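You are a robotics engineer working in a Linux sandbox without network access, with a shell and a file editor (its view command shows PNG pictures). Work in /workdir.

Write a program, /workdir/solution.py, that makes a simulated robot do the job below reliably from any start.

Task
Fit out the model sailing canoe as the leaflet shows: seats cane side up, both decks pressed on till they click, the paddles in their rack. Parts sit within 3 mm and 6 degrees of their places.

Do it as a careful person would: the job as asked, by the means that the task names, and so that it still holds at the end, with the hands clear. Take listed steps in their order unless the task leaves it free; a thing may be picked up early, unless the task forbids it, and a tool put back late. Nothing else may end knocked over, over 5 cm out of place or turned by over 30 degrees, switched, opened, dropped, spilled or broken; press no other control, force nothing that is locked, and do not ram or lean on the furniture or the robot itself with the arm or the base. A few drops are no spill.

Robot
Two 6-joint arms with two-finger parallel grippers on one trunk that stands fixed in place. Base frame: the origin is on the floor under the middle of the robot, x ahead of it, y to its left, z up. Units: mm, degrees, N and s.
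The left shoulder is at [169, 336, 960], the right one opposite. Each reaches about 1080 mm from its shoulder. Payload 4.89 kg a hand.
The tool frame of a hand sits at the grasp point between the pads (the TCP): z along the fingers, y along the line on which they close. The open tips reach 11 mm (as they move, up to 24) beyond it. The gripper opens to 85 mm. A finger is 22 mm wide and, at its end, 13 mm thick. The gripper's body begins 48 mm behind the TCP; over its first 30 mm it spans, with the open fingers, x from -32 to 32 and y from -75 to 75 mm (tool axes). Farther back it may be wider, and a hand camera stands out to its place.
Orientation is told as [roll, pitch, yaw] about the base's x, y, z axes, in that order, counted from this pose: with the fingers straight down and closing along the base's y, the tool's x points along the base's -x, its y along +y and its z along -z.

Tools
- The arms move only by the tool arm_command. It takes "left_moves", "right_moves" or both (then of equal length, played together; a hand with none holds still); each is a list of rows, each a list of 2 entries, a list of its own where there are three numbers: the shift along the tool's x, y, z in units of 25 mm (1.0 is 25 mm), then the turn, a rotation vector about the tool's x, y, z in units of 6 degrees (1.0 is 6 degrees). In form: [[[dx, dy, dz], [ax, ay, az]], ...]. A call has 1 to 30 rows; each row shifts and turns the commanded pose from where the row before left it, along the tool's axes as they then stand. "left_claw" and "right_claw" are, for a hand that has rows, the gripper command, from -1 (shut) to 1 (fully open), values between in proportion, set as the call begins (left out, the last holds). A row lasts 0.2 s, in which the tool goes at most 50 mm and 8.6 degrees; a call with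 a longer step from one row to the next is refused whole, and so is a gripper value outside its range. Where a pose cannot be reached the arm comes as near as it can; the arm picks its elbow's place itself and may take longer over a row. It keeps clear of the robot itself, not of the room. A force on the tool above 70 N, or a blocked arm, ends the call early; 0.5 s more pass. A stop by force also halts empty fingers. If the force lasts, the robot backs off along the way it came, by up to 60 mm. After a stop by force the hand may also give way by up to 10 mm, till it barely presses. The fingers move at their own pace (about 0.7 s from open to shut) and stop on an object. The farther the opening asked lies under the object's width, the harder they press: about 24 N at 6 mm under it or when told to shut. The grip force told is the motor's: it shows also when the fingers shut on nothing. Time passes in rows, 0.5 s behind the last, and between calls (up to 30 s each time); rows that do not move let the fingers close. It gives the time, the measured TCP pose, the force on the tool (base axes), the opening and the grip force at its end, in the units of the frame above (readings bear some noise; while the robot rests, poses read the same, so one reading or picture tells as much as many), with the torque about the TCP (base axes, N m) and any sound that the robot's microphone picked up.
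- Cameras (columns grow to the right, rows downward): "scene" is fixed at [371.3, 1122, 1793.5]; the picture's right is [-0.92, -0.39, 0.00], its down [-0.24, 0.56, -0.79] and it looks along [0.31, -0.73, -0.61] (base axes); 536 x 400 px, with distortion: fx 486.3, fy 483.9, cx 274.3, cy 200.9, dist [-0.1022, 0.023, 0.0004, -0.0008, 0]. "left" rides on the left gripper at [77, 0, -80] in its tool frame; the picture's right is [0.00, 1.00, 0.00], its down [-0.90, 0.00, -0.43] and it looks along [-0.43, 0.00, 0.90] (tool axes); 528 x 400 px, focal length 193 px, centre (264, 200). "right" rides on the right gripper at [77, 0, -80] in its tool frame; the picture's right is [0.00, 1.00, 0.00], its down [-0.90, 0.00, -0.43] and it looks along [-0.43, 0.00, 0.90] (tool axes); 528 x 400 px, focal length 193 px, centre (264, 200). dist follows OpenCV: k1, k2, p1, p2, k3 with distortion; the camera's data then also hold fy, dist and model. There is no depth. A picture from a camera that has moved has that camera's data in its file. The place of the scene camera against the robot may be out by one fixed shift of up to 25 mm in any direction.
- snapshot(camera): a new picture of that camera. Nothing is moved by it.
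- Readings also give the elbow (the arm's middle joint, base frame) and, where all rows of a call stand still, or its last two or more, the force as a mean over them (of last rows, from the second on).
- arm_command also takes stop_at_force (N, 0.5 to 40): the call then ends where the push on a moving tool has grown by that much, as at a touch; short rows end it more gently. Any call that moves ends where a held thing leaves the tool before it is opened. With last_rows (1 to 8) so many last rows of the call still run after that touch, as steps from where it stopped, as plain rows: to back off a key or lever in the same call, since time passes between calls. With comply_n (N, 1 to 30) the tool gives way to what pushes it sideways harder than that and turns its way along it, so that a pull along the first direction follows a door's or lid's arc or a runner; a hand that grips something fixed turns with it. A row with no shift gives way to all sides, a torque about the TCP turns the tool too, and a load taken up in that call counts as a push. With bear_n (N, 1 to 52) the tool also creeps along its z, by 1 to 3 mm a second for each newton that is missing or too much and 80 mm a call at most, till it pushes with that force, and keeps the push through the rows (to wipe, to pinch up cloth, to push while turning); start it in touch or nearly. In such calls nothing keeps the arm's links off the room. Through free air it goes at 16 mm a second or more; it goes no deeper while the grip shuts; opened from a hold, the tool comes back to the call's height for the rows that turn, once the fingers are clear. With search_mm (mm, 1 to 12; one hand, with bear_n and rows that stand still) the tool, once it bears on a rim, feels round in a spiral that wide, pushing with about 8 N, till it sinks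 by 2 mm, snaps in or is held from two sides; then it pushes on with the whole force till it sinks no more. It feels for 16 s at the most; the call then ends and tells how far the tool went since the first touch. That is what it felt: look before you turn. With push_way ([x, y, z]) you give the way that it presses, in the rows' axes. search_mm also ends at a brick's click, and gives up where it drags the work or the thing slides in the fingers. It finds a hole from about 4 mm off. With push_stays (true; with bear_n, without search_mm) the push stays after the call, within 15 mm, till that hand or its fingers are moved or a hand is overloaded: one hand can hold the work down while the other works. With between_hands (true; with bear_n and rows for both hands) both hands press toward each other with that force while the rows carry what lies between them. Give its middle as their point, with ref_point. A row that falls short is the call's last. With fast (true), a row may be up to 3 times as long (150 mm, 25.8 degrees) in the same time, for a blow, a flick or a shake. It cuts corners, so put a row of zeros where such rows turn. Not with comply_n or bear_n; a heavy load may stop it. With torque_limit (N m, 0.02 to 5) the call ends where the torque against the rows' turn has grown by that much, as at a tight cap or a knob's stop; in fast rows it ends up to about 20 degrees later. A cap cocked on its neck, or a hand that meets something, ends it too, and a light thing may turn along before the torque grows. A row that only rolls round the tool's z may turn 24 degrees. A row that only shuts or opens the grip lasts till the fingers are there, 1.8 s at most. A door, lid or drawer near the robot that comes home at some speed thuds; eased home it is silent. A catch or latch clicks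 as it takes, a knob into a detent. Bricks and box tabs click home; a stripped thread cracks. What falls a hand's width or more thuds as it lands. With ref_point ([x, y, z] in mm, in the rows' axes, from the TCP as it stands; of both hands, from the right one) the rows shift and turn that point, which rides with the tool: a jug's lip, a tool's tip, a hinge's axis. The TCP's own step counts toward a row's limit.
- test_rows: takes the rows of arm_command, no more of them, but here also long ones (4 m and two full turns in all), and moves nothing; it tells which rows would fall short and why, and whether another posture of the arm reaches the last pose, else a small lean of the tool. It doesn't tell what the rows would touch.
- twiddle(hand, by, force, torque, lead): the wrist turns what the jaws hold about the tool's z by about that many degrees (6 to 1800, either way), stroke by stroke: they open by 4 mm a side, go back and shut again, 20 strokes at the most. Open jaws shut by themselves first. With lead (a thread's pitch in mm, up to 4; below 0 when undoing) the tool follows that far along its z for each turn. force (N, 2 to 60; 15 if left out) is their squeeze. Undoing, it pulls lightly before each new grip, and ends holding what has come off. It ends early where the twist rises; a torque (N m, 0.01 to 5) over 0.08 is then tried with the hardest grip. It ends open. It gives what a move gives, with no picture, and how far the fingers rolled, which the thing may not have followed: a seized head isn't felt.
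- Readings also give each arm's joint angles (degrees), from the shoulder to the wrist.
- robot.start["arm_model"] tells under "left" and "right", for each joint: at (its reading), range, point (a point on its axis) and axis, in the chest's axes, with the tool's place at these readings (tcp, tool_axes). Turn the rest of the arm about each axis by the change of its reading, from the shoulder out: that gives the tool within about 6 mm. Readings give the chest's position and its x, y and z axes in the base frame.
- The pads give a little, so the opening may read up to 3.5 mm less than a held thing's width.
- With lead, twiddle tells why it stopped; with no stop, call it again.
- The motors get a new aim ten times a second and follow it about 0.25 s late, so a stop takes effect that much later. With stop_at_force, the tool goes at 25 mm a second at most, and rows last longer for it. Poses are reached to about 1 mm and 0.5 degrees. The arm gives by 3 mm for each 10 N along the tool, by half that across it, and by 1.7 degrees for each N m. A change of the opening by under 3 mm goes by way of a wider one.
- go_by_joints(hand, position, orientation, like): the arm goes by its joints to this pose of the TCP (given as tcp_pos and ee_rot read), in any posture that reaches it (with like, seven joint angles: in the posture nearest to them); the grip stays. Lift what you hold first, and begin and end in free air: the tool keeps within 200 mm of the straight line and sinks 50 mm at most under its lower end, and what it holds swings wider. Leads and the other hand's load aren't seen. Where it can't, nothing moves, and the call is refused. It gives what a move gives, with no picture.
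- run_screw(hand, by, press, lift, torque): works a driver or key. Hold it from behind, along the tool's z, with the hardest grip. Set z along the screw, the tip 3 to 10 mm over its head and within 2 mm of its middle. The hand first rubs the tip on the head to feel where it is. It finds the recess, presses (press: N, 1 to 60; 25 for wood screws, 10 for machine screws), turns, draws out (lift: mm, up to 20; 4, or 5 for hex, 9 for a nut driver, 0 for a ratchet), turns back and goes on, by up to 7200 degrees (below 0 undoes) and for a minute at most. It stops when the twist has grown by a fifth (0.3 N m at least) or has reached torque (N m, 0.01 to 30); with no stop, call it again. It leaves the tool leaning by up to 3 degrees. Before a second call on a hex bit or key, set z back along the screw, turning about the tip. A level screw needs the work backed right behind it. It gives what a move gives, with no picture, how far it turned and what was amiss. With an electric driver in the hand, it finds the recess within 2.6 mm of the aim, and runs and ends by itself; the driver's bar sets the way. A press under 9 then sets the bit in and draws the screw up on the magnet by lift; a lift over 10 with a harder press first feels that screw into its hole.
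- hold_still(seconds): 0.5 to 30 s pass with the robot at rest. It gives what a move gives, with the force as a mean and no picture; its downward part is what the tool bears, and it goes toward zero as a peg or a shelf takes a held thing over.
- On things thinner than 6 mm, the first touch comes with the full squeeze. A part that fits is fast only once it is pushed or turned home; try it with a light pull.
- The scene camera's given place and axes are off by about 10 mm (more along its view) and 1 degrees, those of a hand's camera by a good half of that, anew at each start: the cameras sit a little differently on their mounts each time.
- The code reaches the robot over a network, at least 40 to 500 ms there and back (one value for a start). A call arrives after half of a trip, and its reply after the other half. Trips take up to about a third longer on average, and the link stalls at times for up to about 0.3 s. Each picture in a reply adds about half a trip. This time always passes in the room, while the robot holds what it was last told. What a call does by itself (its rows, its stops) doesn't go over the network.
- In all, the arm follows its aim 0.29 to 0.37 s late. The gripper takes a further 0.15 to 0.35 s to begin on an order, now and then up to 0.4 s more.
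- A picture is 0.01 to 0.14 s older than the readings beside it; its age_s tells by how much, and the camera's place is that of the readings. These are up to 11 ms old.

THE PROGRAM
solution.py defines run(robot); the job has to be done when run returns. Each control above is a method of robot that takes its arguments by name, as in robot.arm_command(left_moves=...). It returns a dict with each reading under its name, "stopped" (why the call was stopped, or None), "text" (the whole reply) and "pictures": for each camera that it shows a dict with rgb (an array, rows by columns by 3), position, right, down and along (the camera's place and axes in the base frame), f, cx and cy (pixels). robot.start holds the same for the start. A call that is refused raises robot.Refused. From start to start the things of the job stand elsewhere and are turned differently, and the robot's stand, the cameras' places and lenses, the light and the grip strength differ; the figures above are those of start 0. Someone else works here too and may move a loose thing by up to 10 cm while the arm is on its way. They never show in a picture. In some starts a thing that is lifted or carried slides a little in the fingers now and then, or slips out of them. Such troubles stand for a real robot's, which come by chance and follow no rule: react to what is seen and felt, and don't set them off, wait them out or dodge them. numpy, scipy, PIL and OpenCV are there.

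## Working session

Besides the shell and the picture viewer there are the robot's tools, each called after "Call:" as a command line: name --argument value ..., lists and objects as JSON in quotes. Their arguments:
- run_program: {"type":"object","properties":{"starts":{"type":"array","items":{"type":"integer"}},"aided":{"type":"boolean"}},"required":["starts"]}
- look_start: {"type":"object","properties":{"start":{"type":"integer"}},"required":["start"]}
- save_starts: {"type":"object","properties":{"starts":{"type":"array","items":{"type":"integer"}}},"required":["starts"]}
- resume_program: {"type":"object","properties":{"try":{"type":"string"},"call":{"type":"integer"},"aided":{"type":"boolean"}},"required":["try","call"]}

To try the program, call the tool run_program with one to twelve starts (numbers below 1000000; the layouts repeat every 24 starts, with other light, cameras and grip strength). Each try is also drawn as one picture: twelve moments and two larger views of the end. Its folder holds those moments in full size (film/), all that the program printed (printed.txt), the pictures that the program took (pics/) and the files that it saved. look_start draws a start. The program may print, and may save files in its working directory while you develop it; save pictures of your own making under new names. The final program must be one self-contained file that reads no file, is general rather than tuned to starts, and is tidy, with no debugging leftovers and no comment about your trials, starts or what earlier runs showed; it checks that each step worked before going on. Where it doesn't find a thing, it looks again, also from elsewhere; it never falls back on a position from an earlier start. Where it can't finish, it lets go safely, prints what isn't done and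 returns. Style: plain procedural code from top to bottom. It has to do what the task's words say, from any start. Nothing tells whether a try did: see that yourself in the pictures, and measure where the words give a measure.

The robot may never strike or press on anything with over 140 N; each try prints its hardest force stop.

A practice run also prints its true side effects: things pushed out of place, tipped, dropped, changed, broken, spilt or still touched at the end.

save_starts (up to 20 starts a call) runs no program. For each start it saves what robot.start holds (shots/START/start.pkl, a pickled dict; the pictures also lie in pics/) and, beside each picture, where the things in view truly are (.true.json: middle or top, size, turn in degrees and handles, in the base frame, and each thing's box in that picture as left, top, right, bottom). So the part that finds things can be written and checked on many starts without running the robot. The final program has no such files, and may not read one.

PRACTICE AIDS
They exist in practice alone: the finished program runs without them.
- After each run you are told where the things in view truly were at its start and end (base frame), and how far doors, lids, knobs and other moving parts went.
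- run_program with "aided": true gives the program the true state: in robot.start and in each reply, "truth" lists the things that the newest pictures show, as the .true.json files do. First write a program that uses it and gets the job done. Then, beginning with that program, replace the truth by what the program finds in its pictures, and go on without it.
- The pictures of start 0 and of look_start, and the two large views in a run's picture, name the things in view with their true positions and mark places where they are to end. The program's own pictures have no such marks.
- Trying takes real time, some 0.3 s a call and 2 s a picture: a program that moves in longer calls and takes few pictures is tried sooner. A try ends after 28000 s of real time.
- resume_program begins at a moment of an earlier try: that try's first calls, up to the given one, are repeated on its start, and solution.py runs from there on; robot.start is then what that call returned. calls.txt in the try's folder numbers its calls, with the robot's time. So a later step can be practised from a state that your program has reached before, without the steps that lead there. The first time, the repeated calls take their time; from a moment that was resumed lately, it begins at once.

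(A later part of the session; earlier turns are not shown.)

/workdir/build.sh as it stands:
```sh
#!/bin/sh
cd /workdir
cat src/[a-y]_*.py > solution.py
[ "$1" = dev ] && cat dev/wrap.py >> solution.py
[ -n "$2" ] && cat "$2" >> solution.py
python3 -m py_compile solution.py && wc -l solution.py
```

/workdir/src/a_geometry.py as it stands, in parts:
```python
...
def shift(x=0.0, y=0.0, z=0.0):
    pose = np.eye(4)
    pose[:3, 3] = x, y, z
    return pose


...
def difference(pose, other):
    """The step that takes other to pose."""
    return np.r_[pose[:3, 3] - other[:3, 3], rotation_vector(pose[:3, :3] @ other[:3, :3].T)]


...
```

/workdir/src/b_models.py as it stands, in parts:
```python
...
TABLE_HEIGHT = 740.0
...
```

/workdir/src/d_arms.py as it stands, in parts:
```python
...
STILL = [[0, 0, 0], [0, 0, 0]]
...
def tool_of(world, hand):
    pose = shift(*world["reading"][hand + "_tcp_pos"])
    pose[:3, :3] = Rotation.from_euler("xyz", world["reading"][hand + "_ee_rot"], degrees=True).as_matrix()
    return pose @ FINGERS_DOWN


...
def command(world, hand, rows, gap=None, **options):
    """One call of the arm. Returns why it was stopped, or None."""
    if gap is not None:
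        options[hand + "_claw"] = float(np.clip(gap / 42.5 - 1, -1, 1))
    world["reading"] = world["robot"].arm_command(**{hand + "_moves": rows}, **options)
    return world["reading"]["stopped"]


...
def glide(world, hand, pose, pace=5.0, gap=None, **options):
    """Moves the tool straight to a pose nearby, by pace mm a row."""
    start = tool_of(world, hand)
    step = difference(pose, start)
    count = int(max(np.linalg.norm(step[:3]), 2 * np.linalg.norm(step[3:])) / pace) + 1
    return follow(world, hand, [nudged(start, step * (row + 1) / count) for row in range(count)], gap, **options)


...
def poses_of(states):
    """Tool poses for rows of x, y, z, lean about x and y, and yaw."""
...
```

View /tmp/a.png

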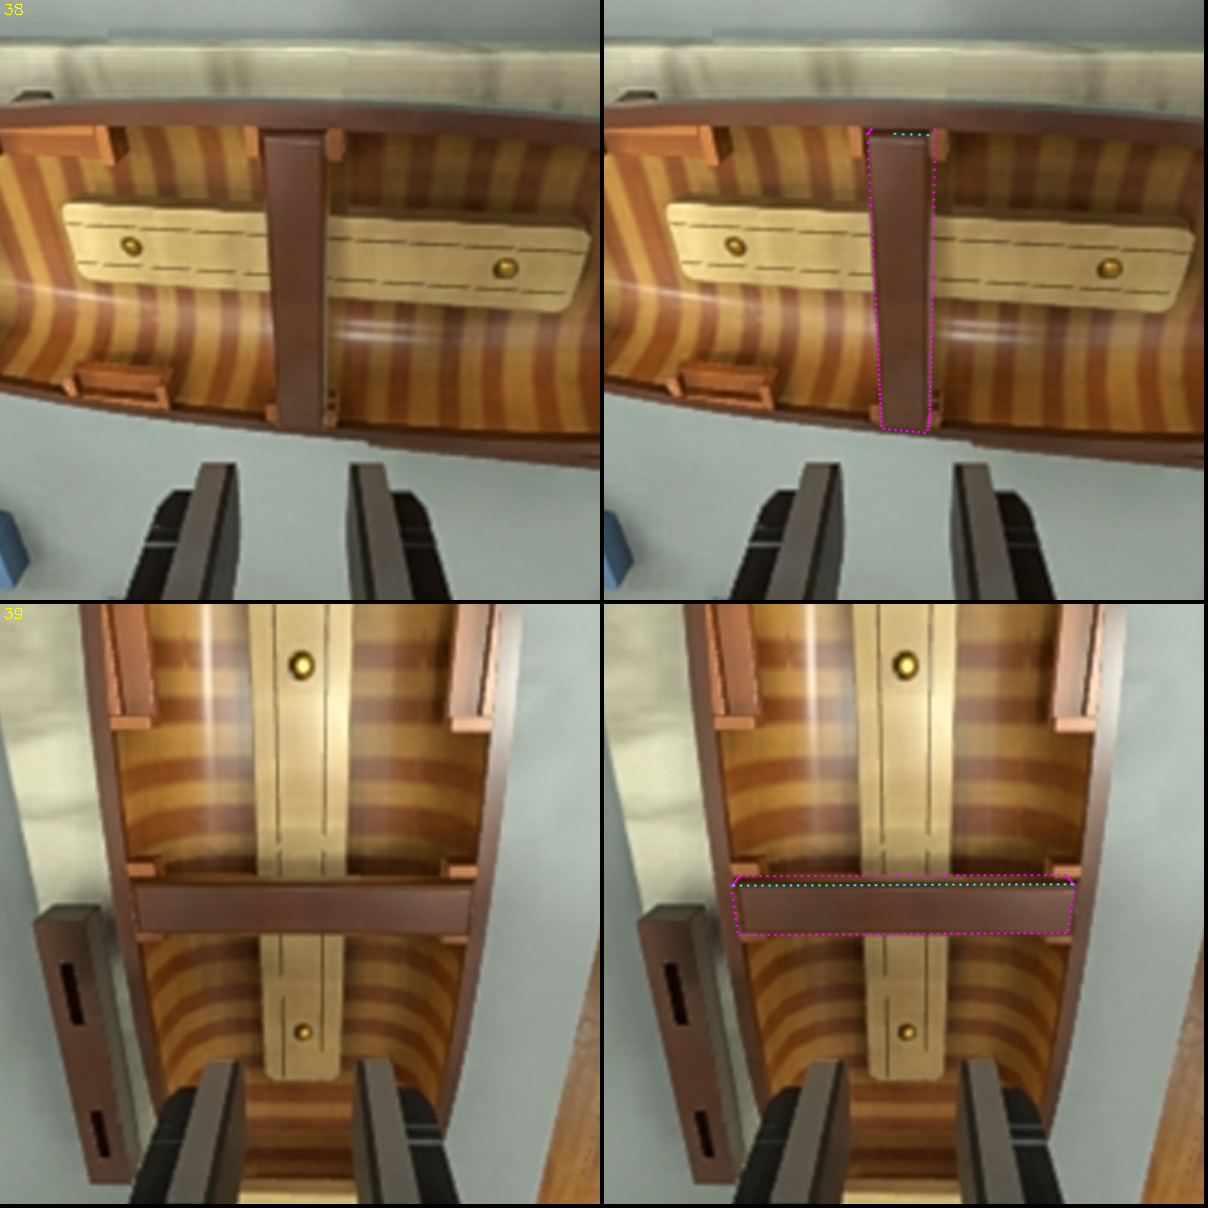

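```bash
cd /workdir && cat > dev/x_settle.py <<'EOF'


def run(robot):
    np.set_printoptions(precision=2, suppress=True, linewidth=200)
    w = {"robot": robot, "reading": robot.start, "chest": np.array(robot.start["chest position"]), "table": TABLE_HEIGHT,
         "random": np.random.default_rng(0), "shapes": {}, "poses": {}, "held": None}
    h = "left"
    T = poses_of([700, 100, 950, 0, 0, 0])[0]
    import time
    print("t0", time.time())
    glide(w, h, shift(z=100) @ T, 25); glide(w, h, T, 10)
    def show(tag):
        print(tag, difference(tool_of(w, h), T), w["reading"]["time"])
    show("arrived")
    for i in range(4):
        command(w, h, [STILL]); show("still")
    for i in range(6):
        command(w, h, [[[0, 0.2 / 25, 0], [0, 0, 0]], STILL]); show("y+.2")
    for i in range(6):
        command(w, h, [[[0, 1 / 25, 0], [0, 0, 0]], STILL]); show("y+1")
    for i in range(6):
        command(w, h, [[[0, -1 / 25, 0], [0, 0, 0]], STILL]); show("y-1")
    for i in range(6):
        command(w, h, [[[0, 0, 5 / 25 * (-1) ** i], [0, 0, 0]], STILL]); show("z5")
    for i in range(10):
        glide(w, h, T); show("glide")
    for i in range(6):
        command(w, h, [[[0, 0, 0], [0, 0, 0.3 / 6]], STILL]); show("rz+.3")
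    for i in range(6):
        command(w, h, [[[0, 0.5 / 25, 0], [0, 0, 0]], STILL], stop_at_force=5); show("y+.5 saf")
    for i in range(4):
        command(w, h, [[[0, 0.5 / 25, 0], [0, 0, 0]], STILL], comply_n=5); show("y+.5 comply")
    for i in range(4):
        command(w, h, [STILL] * 3, bear_n=3); show("bear")
    print("t1", time.time())
EOF
./build.sh "" dev/x_settle.py
```

```text
1471 solution.py
```

Call:
run_program --starts '[4,5]' --aided true

```text
start 4: the program ran to its end; ended at 74 s after 60 calls; force stops 0; side effects: none; picture: runs/016_start4/film.png
truly, at the start (base frame, mm): short seat middle [830.0, 384.0, 744.0], turned 102.0 degrees; carrying yoke middle [930.0, 274.0, 760.0], turned -77.0 degrees; long seat middle [942.0, 218.0, 760.0], turned -77.0 degrees; mast thwart middle [759.0, 385.0, 744.0], turned -7.0 degrees; floor board middle [911.0, 37.0, 744.0], turned -93.0 degrees; mast middle [947.0, -204.0, 838.0], turned -96.0 degrees; pennant middle [925.0, -405.0, 783.0], turned 84.0 degrees; paddle middle [936.0, -302.0, 811.0], turned -6.0 degrees; paddle middle [932.0, -343.0, 811.0], turned -6.0 degrees; bow deck middle [769.0, -314.0, 752.0], turned -176.0 degrees; stern deck middle [666.0, 313.0, 752.0], turned -119.0 degrees; canoe hull middle [722.0, 10.0, 789.0], turned -90.0 degrees
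truly, at the end (base frame, mm): short seat middle [830.0, 384.0, 744.0], turned 102.0 degrees; carrying yoke middle [930.0, 274.0, 760.0], turned -77.0 degrees; long seat middle [942.0, 218.0, 760.0], turned -77.0 degrees; mast thwart middle [759.0, 385.0, 744.0], turned -7.0 degrees; floor board middle [911.0, 37.0, 744.0], turned -93.0 degrees; mast middle [947.0, -204.0, 838.0], turned -96.0 degrees; pennant middle [925.0, -405.0, 783.0], turned 84.0 degrees; paddle middle [936.0, -302.0, 811.0], turned -6.0 degrees; paddle middle [932.0, -343.0, 811.0], turned -6.0 degrees; bow deck middle [769.0, -314.0, 752.0], turned -176.0 degrees; stern deck middle [666.0, 313.0, 752.0], turned -119.0 degrees; canoe hull middle [722.0, 10.0, 789.0], turned -90.0 degrees; parts rest middle [920.0, 318.0, 748.0], turned -77.0 degrees; canoe leaflet middle [1121.0, 53.0, 873.0], turned -94.0 degrees
t0 1797853700.0782828
arrived [1.  0.7 0.8 0.  0.  0. ] 6.0
still [1.  0.7 0.8 0.  0.  0. ] 6.9
still [1.  0.7 0.8 0.  0.  0. ] 7.9
still [1.  0.7 0.8 0.  0.  0. ] 8.8
still [1.  0.7 0.8 0.  0.  0. ] 9.8
y+.2 [1.  0.7 0.8 0.  0.  0. ] 11.0
y+.2 [1.2 0.7 1.7 0.  0.  0. ] 12.1
y+.2 [1.2 0.7 1.7 0.  0.  0. ] 13.3
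y+.2 [0.8 1.4 0.8 0.  0.  0. ] 14.5
y+.2 [1.6 1.2 0.7 0.  0.  0. ] 15.6
y+.2 [1.6 1.2 0.7 0.  0.  0. ] 16.8
y+1 [2.  2.5 1.7 0.  0.  0. ] 18.0
y+1 [1.9 3.2 1.3 0.  0.  0. ] 19.1
y+1 [1.2 3.9 1.3 0.  0.  0. ] 20.3
y+1 [2.  5.3 1.2 0.  0.  0. ] 21.5
y+1 [1.1 7.  0.9 0.  0.  0. ] 22.6
y+1 [1.6 8.2 1.  0.  0.  0. ] 23.8
y-1 [1.7 6.3 1.2 0.  0.  0. ] 25.0
y-1 [1.8 6.5 1.2 0.  0.  0. ] 26.1
y-1 [1.6 4.4 1.1 0.  0.  0. ] 27.3
y-1 [1.9 3.4 0.8 0.  0.  0. ] 28.4
y-1 [1.2 1.9 1.1 0.  0.  0. ] 29.7
y-1 [1.7 1.1 1.  0.  0.  0. ] 30.9
z5 [ 1.4  1.9 -3.6  0.   0.   0. ] 32.1
z5 [1.6 1.  0.2 0.  0.  0. ] 33.2
z5 [ 3.   1.5 -5.   0.   0.   0. ] 34.4
z5 [2.3 1.9 0.  0.  0.  0. ] 35.5
z5 [ 2.1  0.6 -5.1  0.   0.   0. ] 36.7
z5 [1.8 0.8 0.7 0.  0.  0. ] 37.9
glide [ 1.2 -0.6  0.9  0.   0.   0. ] 39.0
glide [ 0.  -0.1 -0.3  0.   0.   0. ] 40.2
glide [-0.1 -0.1 -0.3  0.   0.   0. ] 41.4
glide [0.  0.  0.9 0.  0.  0. ] 42.5
glide [-0.9  0.4  0.3  0.   0.   0. ] 43.7
glide [-0.4 -0.6 -0.7  0.   0.   0. ] 44.8
glide [-0.1  0.4 -0.7  0.   0.   0. ] 46.0
glide [ 0.5 -0.3  0.   0.   0.   0. ] 47.1
glide [-0.6  0.2  0.2  0.   0.   0. ] 48.3
glide [ 0.5 -0.2  0.   0.   0.   0. ] 49.5
rz+.3 [ 0.6 -0.2 -0.6  0.   0.   0. ] 50.6
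rz+.3 [ 0.5 -0.2 -0.6  0.   0.  -0.5] 51.8
rz+.3 [-0.3 -0.5 -0.7  0.   0.  -1. ] 53.0
rz+.3 [ 0.   0.7 -0.8  0.   0.  -1. ] 54.1
rz+.3 [-0.2  0.6 -0.6  0.   0.  -1.5] 55.3
rz+.3 [-0.2  0.6 -0.7  0.   0.  -1.5] 56.4
y+.5 saf [-0.2  0.6 -0.7  0.   0.  -1.5] 57.6
y+.5 saf [-0.7  1.6 -0.6  0.   0.  -1.5] 58.8
y+.5 saf [ 0.6  1.9 -0.6  0.   0.  -1.5] 59.9
y+.5 saf [ 0.6  1.9 -0.5  0.   0.  -1.5] 61.1
y+.5 saf [ 0.7  2.8 -0.6  0.   0.  -1.5] 62.3
y+.5 saf [ 0.7  2.7 -0.7  0.   0.  -1.5] 63.4
y+.5 comply [ 0.5  3.7 -0.6  0.   0.  -1.5] 64.6
y+.5 comply [ 0.4  3.6 -0.6  0.   0.  -1.5] 65.8
y+.5 comply [ 0.7  4.5 -0.7  0.   0.  -1.5] 66.9
y+.5 comply [ 0.7  4.4 -0.7  0.   0.  -1.5] 68.1
bear [ 0.4  5.3 -4.2  0.   0.  -1.5] 69.4
bear [ 0.2  5.  -7.9  0.   0.  -1.5] 70.8
bear [  0.1   5.2 -11.6   0.    0.   -1.5] 72.2
bear [  0.3   5.2 -15.8   0.    0.   -1.5] 73.5
t1 1797853768.010122

start 5: the program ran to its end; ended at 88 s after 60 calls; force stops 0; side effects: none; picture: runs/016_start5/film.png
truly, at the start (base frame, mm): short seat middle [963.0, 315.0, 747.0], turned 136.0 degrees; carrying yoke middle [896.0, 224.0, 760.0], turned -90.0 degrees; long seat middle [896.0, 166.0, 760.0], turned -90.0 degrees; mast thwart middle [976.0, 170.0, 744.0], turned -170.0 degrees; floor board middle [926.0, 12.0, 744.0], turned -28.0 degrees; mast middle [844.0, -159.0, 838.0], turned -89.0 degrees; pennant middle [850.0, -361.0, 783.0], turned 91.0 degrees; paddle middle [847.0, -257.0, 811.0], turned 1.0 degrees; paddle middle [848.0, -298.0, 811.0], turned 1.0 degrees; bow deck middle [720.0, -306.0, 752.0], turned -60.0 degrees; stern deck middle [797.0, 388.0, 752.0], turned -23.0 degrees; parts block middle [847.0, -259.0, 751.0], turned -89.0 degrees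; wooden triangle middle [804.0, -525.0, 748.0], turned -42.0 degrees; canoe hull middle [722.0, 10.0, 789.0], turned -90.0 degrees; parts rest middle [895.0, 269.0, 748.0], turned -90.0 degrees
truly, at the end (base frame, mm): short seat middle [963.0, 315.0, 747.0], turned 136.0 degrees; carrying yoke middle [896.0, 224.0, 760.0], turned -90.0 degrees; long seat middle [896.0, 166.0, 760.0], turned -90.0 degrees; mast thwart middle [976.0, 170.0, 744.0], turned -170.0 degrees; floor board middle [926.0, 12.0, 744.0], turned -28.0 degrees; mast middle [844.0, -159.0, 838.0], turned -89.0 degrees; pennant middle [850.0, -361.0, 783.0], turned 91.0 degrees; paddle middle [847.0, -257.0, 811.0], turned 1.0 degrees; paddle middle [848.0, -298.0, 811.0], turned 1.0 degrees; bow deck middle [720.0, -306.0, 752.0], turned -60.0 degrees; stern deck middle [797.0, 388.0, 752.0], turned -23.0 degrees; canoe hull middle [722.0, 10.0, 789.0], turned -90.0 degrees; parts rest middle [895.0, 269.0, 748.0], turned -90.0 degrees; parts block middle [847.0, -259.0, 751.0], turned -89.0 degrees; wooden triangle middle [804.0, -525.0, 748.0], turned -42.0 degrees; canoe leaflet middle [1143.0, 92.0, 873.0], turned -91.0 degrees
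t0 1797853701.4969583
arrived [ 0.5 -0.1  1.1  0.   0.   0. ] 6.3
still [ 0.6 -0.1  1.2  0.   0.   0. ] 7.5
still [ 0.5 -0.1  1.2  0.   0.   0. ] 8.7
still [ 0.6 -0.1  1.2  0.   0.   0. ] 9.9
still [ 0.6 -0.1  1.2  0.   0.   0. ] 11.1
y+.2 [ 0.6 -0.1  1.2  0.   0.   0. ] 12.5
y+.2 [ 0.6 -0.1  1.2  0.   0.   0. ] 13.9
y+.2 [ 0.6 -0.1  1.2  0.   0.   0. ] 15.3
y+.2 [1.1 1.  1.1 0.  0.  0. ] 16.7
y+.2 [1.1 1.  1.1 0.  0.  0. ] 18.1
y+.2 [1.1 1.  1.1 0.  0.  0. ] 19.5
y+1 [1.2 1.9 1.3 0.  0.  0. ] 20.9
y+1 [1.8 2.8 1.1 0.  0.  0. ] 22.2
y+1 [1.1 4.  0.1 0.  0.  0. ] 23.6
y+1 [1.8 5.7 0.  0.  0.  0. ] 25.0
y+1 [ 1.8  5.6 -0.1  0.   0.   0. ] 26.4
y+1 [1.1 6.8 0.1 0.  0.  0. ] 27.8
y-1 [1.1 6.8 0.1 0.  0.  0. ] 29.1
y-1 [1.4 5.1 0.7 0.  0.  0. ] 30.6
y-1 [1.4 5.1 0.8 0.  0.  0. ] 32.0
y-1 [1.5 3.2 0.9 0.  0.  0. ] 33.4
y-1 [1.4 2.2 0.7 0.  0.  0. ] 34.8
y-1 [1.3 1.3 0.6 0.  0.  0. ] 36.2
z5 [ 2.   1.2 -4.2  0.   0.   0. ] 37.5
z5 [1.9 1.1 0.9 0.  0.  0. ] 38.9
z5 [ 2.   1.1 -4.3  0.   0.   0. ] 40.3
z5 [1.9 1.1 1.5 0.  0.  0. ] 41.7
z5 [ 2.1  1.2 -4.5  0.   0.   0. ] 43.2
z5 [2.  1.2 0.5 0.  0.  0. ] 44.6
glide [ 0.2 -0.2  0.6  0.   0.   0. ] 46.0
glide [-0.4  0.  -0.6  0.   0.   0. ] 47.4
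glide [-0.7 -0.1  0.5  0.   0.   0. ] 48.8
glide [ 0.8  0.6 -0.4  0.   0.   0. ] 50.3
glide [-0.5  0.  -0.3  0.   0.   0. ] 51.6
glide [-0.5  0.1 -0.3  0.   0.   0. ] 53.1
glide [ 0.4 -0.5  0.7  0.   0.   0. ] 54.6
glide [-0.1  0.9 -0.1  0.   0.   0. ] 56.0
glide [-0.4 -0.1 -0.4  0.   0.   0. ] 57.4
glide [ 0.4 -0.6 -0.2  0.   0.   0. ] 58.8
rz+.3 [ 0.6 -0.5  0.8  0.   0.   0. ] 60.2
rz+.3 [ 0.6 -0.5  0.7  0.   0.  -0.5] 61.6
rz+.3 [ 0.6 -0.5  0.7  0.   0.  -1. ] 63.0
rz+.3 [ 0.6 -0.5  0.7  0.   0.  -1. ] 64.4
rz+.3 [ 0.6 -0.5  0.7  0.   0.  -1.5] 65.8
rz+.3 [ 0.6 -0.5  0.7  0.   0.  -1.5] 67.2
y+.5 saf [ 0.6 -0.5  0.7  0.   0.  -1.5] 68.6
y+.5 saf [ 0.6 -0.5  0.7  0.   0.  -1.5] 70.0
y+.5 saf [ 0.9  0.6  0.6  0.   0.  -1.5] 71.4
y+.5 saf [ 0.5  1.7  0.5  0.   0.  -1.5] 72.8
y+.5 saf [ 0.4  1.7  0.5  0.   0.  -1.5] 74.2
y+.5 saf [ 0.7  2.7  0.7  0.   0.  -1.5] 75.7
y+.5 comply [ 0.7  2.7  0.7  0.   0.  -1.5] 77.1
y+.5 comply [ 0.9  3.7  0.6  0.   0.  -1.5] 78.6
y+.5 comply [ 0.9  3.7  0.6  0.   0.  -1.5] 80.1
y+.5 comply [ 0.6  4.8  0.6  0.   0.  -1.5] 81.5
bear [ 0.7  4.4 -3.   0.   0.  -1.5] 83.0
bear [ 0.6  4.5 -7.4  0.   0.  -1.5] 84.6
bear [  0.3   4.6 -10.9   0.    0.   -1.5] 86.2
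bear [  0.6   4.7 -14.6   0.    0.   -1.5] 87.8
t1 1797853778.6259778
```

```bash
cd /workdir; cat runs/016_start4/printed.txt; grep "^t[01]" runs/01[67]*/printed.txt
```

```text
t0 1797853700.0782828
arrived [1.  0.7 0.8 0.  0.  0. ] 6.0
still [1.  0.7 0.8 0.  0.  0. ] 6.9
still [1.  0.7 0.8 0.  0.  0. ] 7.9
still [1.  0.7 0.8 0.  0.  0. ] 8.8
still [1.  0.7 0.8 0.  0.  0. ] 9.8
y+.2 [1.  0.7 0.8 0.  0.  0. ] 11.0
y+.2 [1.2 0.7 1.7 0.  0.  0. ] 12.1
y+.2 [1.2 0.7 1.7 0.  0.  0. ] 13.3
y+.2 [0.8 1.4 0.8 0.  0.  0. ] 14.5
y+.2 [1.6 1.2 0.7 0.  0.  0. ] 15.6
y+.2 [1.6 1.2 0.7 0.  0.  0. ] 16.8
y+1 [2.  2.5 1.7 0.  0.  0. ] 18.0
y+1 [1.9 3.2 1.3 0.  0.  0. ] 19.1
y+1 [1.2 3.9 1.3 0.  0.  0. ] 20.3
y+1 [2.  5.3 1.2 0.  0.  0. ] 21.5
y+1 [1.1 7.  0.9 0.  0.  0. ] 22.6
y+1 [1.6 8.2 1.  0.  0.  0. ] 23.8
y-1 [1.7 6.3 1.2 0.  0.  0. ] 25.0
y-1 [1.8 6.5 1.2 0.  0.  0. ] 26.1
y-1 [1.6 4.4 1.1 0.  0.  0. ] 27.3
y-1 [1.9 3.4 0.8 0.  0.  0. ] 28.4
y-1 [1.2 1.9 1.1 0.  0.  0. ] 29.7
y-1 [1.7 1.1 1.  0.  0.  0. ] 30.9
z5 [ 1.4  1.9 -3.6  0.   0.   0. ] 32.1
z5 [1.6 1.  0.2 0.  0.  0. ] 33.2
z5 [ 3.   1.5 -5.   0.   0.   0. ] 34.4
z5 [2.3 1.9 0.  0.  0.  0. ] 35.5
z5 [ 2.1  0.6 -5.1  0.   0.   0. ] 36.7
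z5 [1.8 0.8 0.7 0.  0.  0. ] 37.9
glide [ 1.2 -0.6  0.9  0.   0.   0. ] 39.0
glide [ 0.  -0.1 -0.3  0.   0.   0. ] 40.2
glide [-0.1 -0.1 -0.3  0.   0.   0. ] 41.4
glide [0.  0.  0.9 0.  0.  0. ] 42.5
glide [-0.9  0.4  0.3  0.   0.   0. ] 43.7
glide [-0.4 -0.6 -0.7  0.   0.   0. ] 44.8
glide [-0.1  0.4 -0.7  0.   0.   0. ] 46.0
glide [ 0.5 -0.3  0.   0.   0.   0. ] 47.1
glide [-0.6  0.2  0.2  0.   0.   0. ] 48.3
glide [ 0.5 -0.2  0.   0.   0.   0. ] 49.5
rz+.3 [ 0.6 -0.2 -0.6  0.   0.   0. ] 50.6
rz+.3 [ 0.5 -0.2 -0.6  0.   0.  -0.5] 51.8
rz+.3 [-0.3 -0.5 -0.7  0.   0.  -1. ] 53.0
rz+.3 [ 0.   0.7 -0.8  0.   0.  -1. ] 54.1
rz+.3 [-0.2  0.6 -0.6  0.   0.  -1.5] 55.3
rz+.3 [-0.2  0.6 -0.7  0.   0.  -1.5] 56.4
y+.5 saf [-0.2  0.6 -0.7  0.   0.  -1.5] 57.6
y+.5 saf [-0.7  1.6 -0.6  0.   0.  -1.5] 58.8
y+.5 saf [ 0.6  1.9 -0.6  0.   0.  -1.5] 59.9
y+.5 saf [ 0.6  1.9 -0.5  0.   0.  -1.5] 61.1
y+.5 saf [ 0.7  2.8 -0.6  0.   0.  -1.5] 62.3
y+.5 saf [ 0.7  2.7 -0.7  0.   0.  -1.5] 63.4
y+.5 comply [ 0.5  3.7 -0.6  0.   0.  -1.5] 64.6
y+.5 comply [ 0.4  3.6 -0.6  0.   0.  -1.5] 65.8
y+.5 comply [ 0.7  4.5 -0.7  0.   0.  -1.5] 66.9
y+.5 comply [ 0.7  4.4 -0.7  0.   0.  -1.5] 68.1
bear [ 0.4  5.3 -4.2  0.   0.  -1.5] 69.4
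bear [ 0.2  5.  -7.9  0.   0.  -1.5] 70.8
bear [  0.1   5.2 -11.6   0.    0.   -1.5] 72.2
bear [  0.3   5.2 -15.8   0.    0.   -1.5] 73.5
t1 1797853768.010122
runs/016_start4/printed.txt:t0 1797853700.0782828
runs/016_start4/printed.txt:t1 1797853768.010122
runs/016_start5/printed.txt:t0 1797853701.4969583
runs/016_start5/printed.txt:t1 1797853778.6259778
```

```bash
cd /workdir && cat > dev/x_settle.py <<'EOF'


def run(robot):
    np.set_printoptions(precision=2, suppress=True, linewidth=200)
    w = {"robot": robot, "reading": robot.start, "chest": np.array(robot.start["chest position"]), "table": TABLE_HEIGHT,
         "random": np.random.default_rng(0), "shapes": {}, "poses": {}, "held": None}
    h = "left"
    T = poses_of([700, 100, 950, 0, 0, 0])[0]
    f = open("log.txt", "w")
    def show(tag):
        R = w["reading"]
        print(tag, np.array(R[h + "_tcp_pos"]) - (700, 100, 950), R[h + "_ee_rot"], R[h + "_joint angles"], R["time"], file=f, flush=True)
    show("start")
    glide(w, h, shift(z=100) @ T, 25); glide(w, h, T, 10)
    show("arrived")
    for i in range(25):
        command(w, h, [[[0, 0.13 / 25, 0], [0, 0, 0]], STILL]); show("y+.13")
    for i in range(15):
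        command(w, h, [[[0, 0, 2 / 25], [0, 0, 0]], STILL]); show("z-2")
    for i in range(10):
        command(w, h, [[[0, 0, -3 / 25], [0, 0, 0]]] + [STILL] * 4); show("z+3 still4")
    for i in range(10):
        w["reading"] = robot.go_by_joints(hand=h, position=[700 + 0.3 * i, 100, 950], orientation=[0, 0, 0.2 * i]); show("joints %.1f" % (0.3 * i))
    for i in range(4):
        command(w, h, [STILL] * 3, bear_n=3); show("bear")
    for i in range(3):
        w["reading"] = robot.go_by_joints(hand=h, position=[700.5, 100.5, 950], orientation=[0.25, 0.25, 0.25]); show("joints .5")
        command(w, h, [STILL] * 12, bear_n=3); show("bear12")
    print(w["reading"]["text"], file=f)
EOF
./build.sh "" dev/x_settle.py
```

```text
1465 solution.py
```

Call:
run_program --starts '[4,5]' --aided true

```text
start 4: the program ran to its end; ended at 98 s after 72 calls; force stops 0; side effects: none; picture: runs/017_start4/film.png
truly, at the start (base frame, mm): short seat middle [830.0, 384.0, 744.0], turned 102.0 degrees; carrying yoke middle [930.0, 274.0, 760.0], turned -77.0 degrees; long seat middle [942.0, 218.0, 760.0], turned -77.0 degrees; mast thwart middle [759.0, 385.0, 744.0], turned -7.0 degrees; floor board middle [911.0, 37.0, 744.0], turned -93.0 degrees; mast middle [947.0, -204.0, 838.0], turned -96.0 degrees; pennant middle [925.0, -405.0, 783.0], turned 84.0 degrees; paddle middle [936.0, -302.0, 811.0], turned -6.0 degrees; paddle middle [932.0, -343.0, 811.0], turned -6.0 degrees; bow deck middle [769.0, -314.0, 752.0], turned -176.0 degrees; stern deck middle [666.0, 313.0, 752.0], turned -119.0 degrees; canoe hull middle [722.0, 10.0, 789.0], turned -90.0 degrees
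truly, at the end (base frame, mm): short seat middle [830.0, 384.0, 744.0], turned 102.0 degrees; carrying yoke middle [930.0, 274.0, 760.0], turned -77.0 degrees; long seat middle [942.0, 218.0, 760.0], turned -77.0 degrees; mast thwart middle [759.0, 385.0, 744.0], turned -7.0 degrees; floor board middle [911.0, 37.0, 744.0], turned -93.0 degrees; mast middle [947.0, -204.0, 838.0], turned -96.0 degrees; pennant middle [925.0, -405.0, 783.0], turned 84.0 degrees; paddle middle [936.0, -302.0, 811.0], turned -6.0 degrees; paddle middle [932.0, -343.0, 811.0], turned -6.0 degrees; bow deck middle [769.0, -314.0, 752.0], turned -176.0 degrees; stern deck middle [666.0, 313.0, 752.0], turned -119.0 degrees; canoe hull middle [722.0, 10.0, 789.0], turned -90.0 degrees; parts rest middle [920.0, 318.0, 748.0], turned -77.0 degrees; canoe leaflet middle [1121.0, 53.0, 873.0], turned -94.0 degrees

start 5: the program ran to its end; ended at 115 s after 72 calls; force stops 0; side effects: none; picture: runs/017_start5/film.png
truly, at the start (base frame, mm): short seat middle [963.0, 315.0, 747.0], turned 136.0 degrees; carrying yoke middle [896.0, 224.0, 760.0], turned -90.0 degrees; long seat middle [896.0, 166.0, 760.0], turned -90.0 degrees; mast thwart middle [976.0, 170.0, 744.0], turned -170.0 degrees; floor board middle [926.0, 12.0, 744.0], turned -28.0 degrees; mast middle [844.0, -159.0, 838.0], turned -89.0 degrees; pennant middle [850.0, -361.0, 783.0], turned 91.0 degrees; paddle middle [847.0, -257.0, 811.0], turned 1.0 degrees; paddle middle [848.0, -298.0, 811.0], turned 1.0 degrees; bow deck middle [720.0, -306.0, 752.0], turned -60.0 degrees; stern deck middle [797.0, 388.0, 752.0], turned -23.0 degrees; parts block middle [847.0, -259.0, 751.0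], turned -89.0 degrees; wooden triangle middle [804.0, -525.0, 748.0], turned -42.0 degrees; canoe hull middle [722.0, 10.0, 789.0], turned -90.0 degrees; parts rest middle [895.0, 269.0, 748.0], turned -90.0 degrees
truly, at the end (base frame, mm): short seat middle [963.0, 315.0, 747.0], turned 136.0 degrees; carrying yoke middle [896.0, 224.0, 760.0], turned -90.0 degrees; long seat middle [896.0, 166.0, 760.0], turned -90.0 degrees; mast thwart middle [976.0, 170.0, 744.0], turned -170.0 degrees; floor board middle [926.0, 12.0, 744.0], turned -28.0 degrees; mast middle [844.0, -159.0, 838.0], turned -89.0 degrees; pennant middle [850.0, -361.0, 783.0], turned 91.0 degrees; paddle middle [847.0, -257.0, 811.0], turned 1.0 degrees; paddle middle [848.0, -298.0, 811.0], turned 1.0 degrees; bow deck middle [720.0, -306.0, 752.0], turned -60.0 degrees; stern deck middle [797.0, 388.0, 752.0], turned -23.0 degrees; canoe hull middle [722.0, 10.0, 789.0], turned -90.0 degrees; parts rest middle [895.0, 269.0, 748.0], turned -90.0 degrees; parts block middle [847.0, -259.0, 751.0], turned -89.0 degrees; wooden triangle middle [804.0, -525.0, 748.0], turned -42.0 degrees; canoe leaflet middle [1143.0, 92.0, 873.0], turned -91.0 degrees
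```

```bash
cd /workdir; cut -c1-120 runs/017_start4/log.txt | head -75; cut -c1-50 runs/017_start5/log.txt | head -72 | paste - - -
```

```text
start [-190.3  133.3   57.9] [0.0, 0.0, 0.0] [6.6, 0.0, 0.0, 110.1, 110.2, 90.0, 6.6] 0.0
arrived [1.4 1.  1. ] [0.0, 0.0, 0.0] [15.7, 33.1, 0.0, 75.3, 108.3, 90.0, 15.7] 6.0
y+.13 [1.4 0.9 1. ] [0.0, 0.0, 0.0] [15.7, 33.0, 0.0, 75.3, 108.3, 90.0, 15.7] 7.1
y+.13 [1.4 0.9 1. ] [0.0, 0.0, 0.0] [15.7, 33.0, 0.0, 75.3, 108.3, 90.0, 15.7] 8.3
y+.13 [1.4 0.9 1. ] [0.0, 0.0, 0.0] [15.7, 33.0, 0.0, 75.3, 108.3, 90.0, 15.7] 9.4
y+.13 [1.9 0.3 1.6] [0.0, 0.0, 0.0] [15.7, 33.1, 0.0, 75.1, 108.2, 90.0, 15.7] 10.6
y+.13 [1.9 0.3 1.7] [0.0, 0.0, 0.0] [15.7, 33.1, 0.0, 75.1, 108.2, 90.0, 15.7] 11.8
y+.13 [1.9 0.3 1.7] [0.0, 0.0, 0.0] [15.7, 33.1, 0.0, 75.1, 108.2, 90.0, 15.7] 12.9
y+.13 [0.8 0.  1.7] [0.0, 0.0, 0.0] [15.8, 33.0, 0.0, 75.3, 108.2, 90.0, 15.8] 14.1
y+.13 [1.4 1.1 0.7] [0.0, 0.0, 0.0] [15.6, 33.0, 0.0, 75.4, 108.4, 90.0, 15.6] 15.2
y+.13 [1.4 1.1 0.7] [0.0, 0.0, 0.0] [15.6, 33.0, 0.0, 75.4, 108.4, 90.0, 15.6] 16.4
y+.13 [1.9 1.5 1.6] [0.0, 0.0, 0.0] [15.6, 33.0, 0.0, 75.2, 108.2, 90.0, 15.6] 17.6
y+.13 [1.8 1.5 1.6] [0.0, 0.0, 0.0] [15.6, 33.0, 0.0, 75.2, 108.2, 90.0, 15.6] 18.7
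y+.13 [1.8 1.5 1.6] [0.0, 0.0, 0.0] [15.6, 33.0, 0.0, 75.2, 108.2, 90.0, 15.6] 19.9
y+.13 [1.8 1.5 1.6] [0.0, 0.0, 0.0] [15.6, 33.0, 0.0, 75.2, 108.2, 90.0, 15.6] 21.1
y+.13 [2.  1.6 0.6] [0.0, 0.0, 0.0] [15.6, 33.1, 0.0, 75.3, 108.4, 90.0, 15.6] 22.3
y+.13 [1.4 2.6 1.4] [0.0, 0.0, 0.0] [15.5, 32.9, 0.0, 75.4, 108.3, 90.0, 15.6] 23.4
y+.13 [1.4 2.5 1.5] [0.0, 0.0, 0.0] [15.6, 32.9, 0.0, 75.4, 108.3, 90.0, 15.6] 24.6
y+.13 [1.4 2.5 1.5] [0.0, 0.0, 0.0] [15.6, 32.9, 0.0, 75.4, 108.3, 90.0, 15.6] 25.8
y+.13 [1.4 2.5 1.5] [0.0, 0.0, 0.0] [15.6, 32.9, 0.0, 75.4, 108.3, 90.0, 15.6] 26.9
y+.13 [1.4 2.5 1.5] [0.0, 0.0, 0.0] [15.6, 32.9, 0.0, 75.4, 108.3, 90.0, 15.6] 28.1
y+.13 [1.7 1.6 1. ] [0.0, 0.0, 0.0] [15.6, 33.0, 0.0, 75.3, 108.4, 90.0, 15.6] 29.2
y+.13 [1.7 1.7 1.1] [0.0, 0.0, 0.0] [15.6, 33.0, 0.0, 75.3, 108.4, 90.0, 15.6] 30.4
y+.13 [1.7 1.7 1.1] [0.0, 0.0, 0.0] [15.6, 33.0, 0.0, 75.3, 108.4, 90.0, 15.6] 31.6
y+.13 [1.6 2.8 0.9] [0.0, 0.0, 0.0] [15.5, 32.9, 0.0, 75.5, 108.4, 90.0, 15.5] 32.7
y+.13 [1.5 2.8 0.8] [0.0, 0.0, 0.0] [15.5, 32.9, 0.0, 75.5, 108.4, 90.0, 15.5] 33.9
y+.13 [2.3 3.  0.2] [0.0, 0.0, 0.0] [15.5, 33.1, 0.0, 75.4, 108.5, 90.0, 15.5] 35.1
z-2 [ 2.3  2.8 -1.1] [0.0, 0.0, 0.0] [15.5, 33.1, 0.0, 75.5, 108.6, 90.0, 15.5] 36.3
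z-2 [ 1.8  2.  -4. ] [0.0, 0.0, 0.0] [15.6, 33.2, 0.0, 75.7, 109.0, 90.0, 15.6] 37.5
z-2 [ 1.6  1.8 -4.9] [0.0, 0.0, 0.0] [15.6, 33.3, 0.0, 75.8, 109.1, 90.0, 15.6] 38.7
z-2 [ 3.1  1.1 -6.7] [0.0, 0.0, 0.0] [15.6, 33.6, 0.0, 75.6, 109.2, 90.0, 15.6] 39.8
z-2 [ 2.7  1.4 -8.6] [0.0, 0.0, 0.0] [15.6, 33.6, 0.0, 75.8, 109.4, 90.0, 15.6] 41.0
z-2 [  2.8   1.3 -10.6] [0.0, 0.0, 0.0] [15.6, 33.7, 0.0, 76.0, 109.7, 90.0, 15.6] 42.1
z-2 [  2.3   1.2 -12.2] [0.0, 0.0, 0.0] [15.6, 33.7, 0.0, 76.2, 109.9, 90.0, 15.6] 43.3
z-2 [  2.3   1.3 -13.6] [0.0, 0.0, 0.0] [15.6, 33.8, 0.0, 76.4, 110.1, 90.0, 15.6] 44.5
z-2 [  1.4   1.2 -16.2] [0.0, 0.0, 0.0] [15.6, 33.8, 0.0, 76.7, 110.5, 90.0, 15.6] 45.6
z-2 [  1.5   1.1 -19.4] [0.0, 0.0, 0.0] [15.6, 34.0, 0.0, 76.9, 110.9, 90.0, 15.6] 46.8
z-2 [  1.6   1.2 -20.9] [0.0, 0.0, 0.0] [15.6, 34.1, 0.0, 77.0, 111.1, 90.0, 15.6] 47.9
z-2 [  1.8   1.4 -22.8] [0.0, 0.0, 0.0] [15.6, 34.2, 0.0, 77.2, 111.3, 90.0, 15.6] 49.1
z-2 [  1.7   1.4 -25. ] [0.0, 0.0, 0.0] [15.6, 34.3, 0.0, 77.3, 111.6, 90.0, 15.6] 50.2
z-2 [  1.5   1.2 -27.4] [0.0, 0.0, 0.0] [15.6, 34.4, 0.0, 77.5, 111.9, 90.0, 15.6] 51.4
z-2 [  1.4   1.4 -29.8] [0.0, 0.0, 0.0] [15.6, 34.5, 0.0, 77.7, 112.2, 90.0, 15.6] 52.6
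z+3 still4 [  0.7   1.1 -26.5] [0.0, 0.0, 0.0] [15.7, 34.3, 0.0, 77.6, 111.8, 90.0, 15.7] 54.4
z+3 still4 [  1.1   2.2 -23.6] [0.0, 0.0, 0.0] [15.6, 34.1, 0.0, 77.4, 111.5, 90.0, 15.6] 56.1
z+3 still4 [  1.2   2.  -20.5] [0.0, 0.0, 0.0] [15.6, 33.9, 0.0, 77.2, 111.1, 90.0, 15.6] 58.0
z+3 still4 [  1.2   2.1 -17.7] [0.0, 0.0, 0.0] [15.6, 33.8, 0.0, 76.9, 110.7, 90.0, 15.6] 59.7
z+3 still4 [  1.3   2.1 -14.8] [0.0, 0.0, 0.0] [15.6, 33.6, 0.0, 76.7, 110.4, 90.0, 15.6] 61.5
z+3 still4 [  1.2   2.2 -11.1] [0.0, 0.0, 0.0] [15.6, 33.5, 0.0, 76.5, 109.9, 90.0, 15.6] 63.2
z+3 still4 [ 1.7  1.6 -8.9] [0.0, 0.0, 0.0] [15.6, 33.4, 0.0, 76.1, 109.6, 90.0, 15.6] 65.0
z+3 still4 [ 1.9  1.6 -5.3] [0.0, 0.0, 0.0] [15.6, 33.3, 0.0, 75.8, 109.1, 90.0, 15.6] 66.8
z+3 still4 [ 1.8  1.8 -2.3] [0.0, 0.0, 0.0] [15.6, 33.2, 0.0, 75.6, 108.8, 90.0, 15.6] 68.5
z+3 still4 [1.7 1.8 0.3] [0.0, 0.0, 0.0] [15.6, 33.0, 0.0, 75.4, 108.4, 90.0, 15.6] 70.3
joints 0.0 [0.2 0.  0.4] [0.0, 0.0, 0.0] [15.8, 33.0, 0.0, 75.5, 108.5, 90.0, 15.8] 71.2
joints 0.3 [0.2 0.  0.4] [0.0, 0.0, 0.0] [15.8, 33.0, 0.0, 75.5, 108.5, 90.0, 15.8] 72.2
joints 0.6 [0.1 0.  0.4] [0.0, 0.0, 0.5] [15.8, 33.0, 0.0, 75.5, 108.5, 90.0, 16.3] 73.2
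joints 0.9 [0.2 0.  0.4] [0.0, 0.0, 0.5] [15.8, 33.0, 0.0, 75.5, 108.5, 90.0, 16.3] 74.1
joints 1.2 [1.2 0.4 0.4] [0.0, 0.0, 0.5] [15.7, 33.1, 0.0, 75.4, 108.4, 90.0, 16.2] 75.1
joints 1.5 [1.2 0.4 0.4] [0.0, 0.0, 1.0] [15.7, 33.1, 0.0, 75.4, 108.4, 90.0, 16.7] 76.0
joints 1.8 [ 1.3 -0.4  0.4] [0.0, 0.0, 1.0] [15.8, 33.2, 0.0, 75.2, 108.3, 90.0, 16.8] 77.0
joints 2.1 [ 2.5 -0.2  0.3] [0.0, 0.0, 1.5] [15.7, 33.2, 0.0, 75.0, 108.3, 90.0, 17.2] 78.0
joints 2.4 [ 2.4 -0.2  0.3] [0.0, 0.0, 1.5] [15.7, 33.3, 0.0, 75.0, 108.3, 90.0, 17.2] 78.9
joints 2.7 [ 2.4 -0.2  0.3] [0.0, 0.0, 1.5] [15.7, 33.2, 0.0, 75.0, 108.3, 90.0, 17.2] 79.9
bear [ 2.4 -0.2 -3.2] [0.0, 0.0, 1.5] [15.7, 33.4, 0.0, 75.4, 108.8, 90.0, 17.2] 81.2
bear [ 2.7 -0.1 -7.2] [0.0, 0.0, 1.5] [15.7, 33.6, 0.0, 75.6, 109.2, 90.0, 17.2] 82.6
bear [  2.4  -0.1 -11.6] [0.0, 0.0, 1.5] [15.7, 33.8, 0.0, 76.0, 109.8, 90.0, 17.2] 84.0
bear [  2.5   0.  -15.4] [0.0, 0.0, 1.5] [15.7, 34.0, 0.0, 76.3, 110.2, 90.0, 17.2] 85.3
joints .5 [ 0.3  0.4 -0.1] [0.3, 0.1, 0.3] [15.8, 33.1, 0.0, 75.3, 108.2, 90.3, 16.1] 86.3
bear12 [  0.5   0.4 -15.6] [0.3, 0.1, 0.2] [15.8, 33.8, 0.0, 76.5, 110.2, 90.2, 16.0] 89.5
joints .5 [ 0.2  0.4 -0.2] [0.3, 0.1, 0.2] [15.8, 33.1, 0.0, 75.4, 108.3, 90.2, 16.0] 90.5
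bear12 [  0.6   0.4 -15.1] [0.3, 0.1, 0.2] [15.8, 33.8, 0.0, 76.5, 110.2, 90.2, 16.0] 93.7
joints .5 [ 0.7  0.5 -0.1] [0.3, 0.1, 0.2] [15.8, 33.1, 0.0, 75.3, 108.3, 90.2, 16.0] 94.7
bear12 [  0.9   0.6 -15.4] [0.3, 0.1, 0.2] [15.8, 33.8, 0.0, 76.5, 110.2, 90.2, 16.0] 97.9
time: 97.9
left_tcp_pos: [700.9, 100.6, 934.6]
left_ee_rot: [0.3, 0.1, 0.2]
start [-51.6 237.1 104.5] [0.0, 0.0, 0.0] [-5.0, 1	arrived [ 0.2 -1.3  0.4] [0.0, 0.0, 0.0] [15.8, 33	y+.13 [ 0.2 -1.3  0.5] [0.0, 0.0, 0.0] [15.9, 33.0
y+.13 [ 0.2 -1.3  0.5] [0.0, 0.0, 0.0] [15.8, 33.0	y+.13 [ 1.4 -0.7  0.5] [0.0, 0.0, 0.0] [15.8, 33.1	y+.13 [ 1.4 -0.7  0.5] [0.0, 0.0, 0.0] [15.8, 33.1
y+.13 [ 1.4 -0.7  0.5] [0.0, 0.0, 0.0] [15.8, 33.1	y+.13 [ 1.4 -0.7  0.5] [0.0, 0.0, 0.0] [15.8, 33.1	y+.13 [ 1.3 -0.7  0.5] [0.0, 0.0, 0.0] [15.8, 33.1
y+.13 [1.8 0.1 0.6] [0.0, 0.0, 0.0] [15.7, 33.1, 0	y+.13 [1.8 0.1 0.6] [0.0, 0.0, 0.0] [15.7, 33.1, 0	y+.13 [1.8 0.1 0.6] [0.0, 0.0, 0.0] [15.7, 33.1, 0
y+.13 [1.8 0.1 0.6] [0.0, 0.0, 0.0] [15.7, 33.1, 0	y+.13 [1.8 0.1 0.6] [0.0, 0.0, 0.0] [15.7, 33.1, 0	y+.13 [1.8 0.1 0.6] [0.0, 0.0, 0.0] [15.7, 33.1, 0
y+.13 [1.1 1.3 0.6] [0.0, 0.0, 0.0] [15.6, 33.0, 0	y+.13 [1.1 1.3 0.5] [0.0, 0.0, 0.0] [15.6, 33.0, 0	y+.13 [1.1 1.2 0.5] [0.0, 0.0, 0.0] [15.6, 33.0, 0
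y+.13 [1.1 1.2 0.5] [0.0, 0.0, 0.0] [15.6, 33.0, 0	y+.13 [1.1 1.2 0.5] [0.0, 0.0, 0.0] [15.6, 33.0, 0	y+.13 [1.1 1.3 1.5] [0.0, 0.0, 0.0] [15.6, 32.9, 0
y+.13 [1.2 1.3 1.5] [0.0, 0.0, 0.0] [15.6, 33.0, 0	y+.13 [1.2 1.3 1.5] [0.0, 0.0, 0.0] [15.6, 33.0, 0	y+.13 [1.1 1.4 0.4] [0.0, 0.0, 0.0] [15.6, 33.0, 0
y+.13 [1.1 1.4 0.4] [0.0, 0.0, 0.0] [15.6, 33.0, 0	y+.13 [1.1 1.4 0.4] [0.0, 0.0, 0.0] [15.6, 33.0, 0	y+.13 [1.1 1.4 0.4] [0.0, 0.0, 0.0] [15.6, 33.0, 0
z-2 [ 2.3  2.  -0.6] [0.0, 0.0, 0.0] [15.6, 33.2, 	z-2 [ 2.5  1.9 -3.4] [0.0, 0.0, 0.0] [15.6, 33.3, 	z-2 [ 1.6  2.2 -5.4] [0.0, 0.0, 0.0] [15.6, 33.2, 
z-2 [ 2.2  1.2 -7.2] [0.0, 0.0, 0.0] [15.6, 33.4, 	z-2 [ 1.9  1.1 -9.3] [0.0, 0.0, 0.0] [15.6, 33.5, 	z-2 [  2.    1.3 -11. ] [0.0, 0.0, 0.0] [15.6, 33.
z-2 [  1.    1.5 -12.9] [0.0, 0.0, 0.0] [15.6, 33.	z-2 [  0.9   1.5 -15.3] [0.0, 0.0, 0.0] [15.6, 33.	z-2 [  0.9   1.7 -17.7] [0.0, 0.0, 0.0] [15.6, 33.
z-2 [  1.2   1.8 -19.4] [0.0, 0.0, 0.0] [15.6, 33.	z-2 [  1.    1.9 -21.5] [0.0, 0.0, 0.0] [15.6, 34.	z-2 [  1.    2.  -23.5] [0.0, 0.0, 0.0] [15.6, 34.
z-2 [  1.2   2.1 -25.6] [0.0, 0.0, 0.0] [15.6, 34.	z-2 [  1.1   1.9 -27.5] [0.0, 0.0, 0.0] [15.6, 34.	z-2 [  1.1   1.9 -29.5] [0.0, 0.0, 0.0] [15.6, 34.
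z+3 still4 [  0.9   2.2 -26.4] [0.0, 0.0, 0.0] [15	z+3 still4 [  1.2   2.  -23.4] [0.0, 0.0, 0.0] [15	z+3 still4 [  1.    2.  -19.6] [0.0, 0.0, 0.0] [15
z+3 still4 [  0.8   1.1 -16.6] [0.0, 0.0, 0.0] [15	z+3 still4 [  0.9   1.1 -13.5] [0.0, 0.0, 0.0] [15	z+3 still4 [  1.6   0.8 -10.9] [0.0, 0.0, 0.0] [15
z+3 still4 [ 1.8  0.9 -8.7] [0.0, 0.0, 0.0] [15.7,	z+3 still4 [ 1.3  1.8 -5.1] [0.0, 0.0, 0.0] [15.6,	z+3 still4 [ 0.9  1.8 -2. ] [0.0, 0.0, 0.0] [15.6,
z+3 still4 [1.1 1.8 1.1] [0.0, 0.0, 0.0] [15.6, 32	joints 0.0 [ 0.4 -0.1  0.3] [0.0, 0.0, 0.0] [15.8,	joints 0.3 [0.4 0.  0.3] [0.0, 0.0, 0.0] [15.8, 33
joints 0.6 [0.4 0.  0.2] [0.0, 0.0, 0.5] [15.8, 33	joints 0.9 [0.4 0.  0.3] [0.0, 0.0, 0.5] [15.8, 33	joints 1.2 [ 1.4 -0.4  0.3] [0.0, 0.0, 0.5] [15.8,
joints 1.5 [ 1.4 -0.4  0.2] [0.0, 0.0, 1.0] [15.8,	joints 1.8 [ 1.4 -0.4  0.2] [0.0, 0.0, 1.0] [15.8,	joints 2.1 [2.7 0.1 0.3] [0.0, 0.0, 1.5] [15.7, 33
joints 2.4 [2.7 0.  0.3] [0.0, 0.0, 1.5] [15.7, 33	joints 2.7 [2.7 0.  0.2] [0.0, 0.0, 1.5] [15.7, 33	bear [ 2.7  0.3 -4. ] [0.0, 0.0, 1.5] [15.7, 33.4,
bear [ 2.7  0.3 -7.6] [0.0, 0.0, 1.5] [15.7, 33.6,	bear [  2.6   0.1 -11.7] [0.0, 0.0, 1.5] [15.7, 33	bear [  2.7   0.3 -15.4] [0.0, 0.0, 1.5] [15.7, 34
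joints .5 [ 0.6  0.9 -0.2] [0.1, 0.3, 0.1] [15.7, 	bear12 [  0.5   1.  -15. ] [0.1, 0.3, 0.1] [15.7, 	joints .5 [ 0.4  1.2 -0.3] [0.1, 0.2, 0.1] [15.7, 
bear12 [  0.8   0.8 -14.9] [0.1, 0.2, 0.1] [15.7, 	joints .5 [0.5 0.6 0. ] [0.1, 0.2, 0.1] [15.7, 33.	bear12 [  0.7   0.8 -15. ] [0.1, 0.2, 0.1] [15.7, 
```

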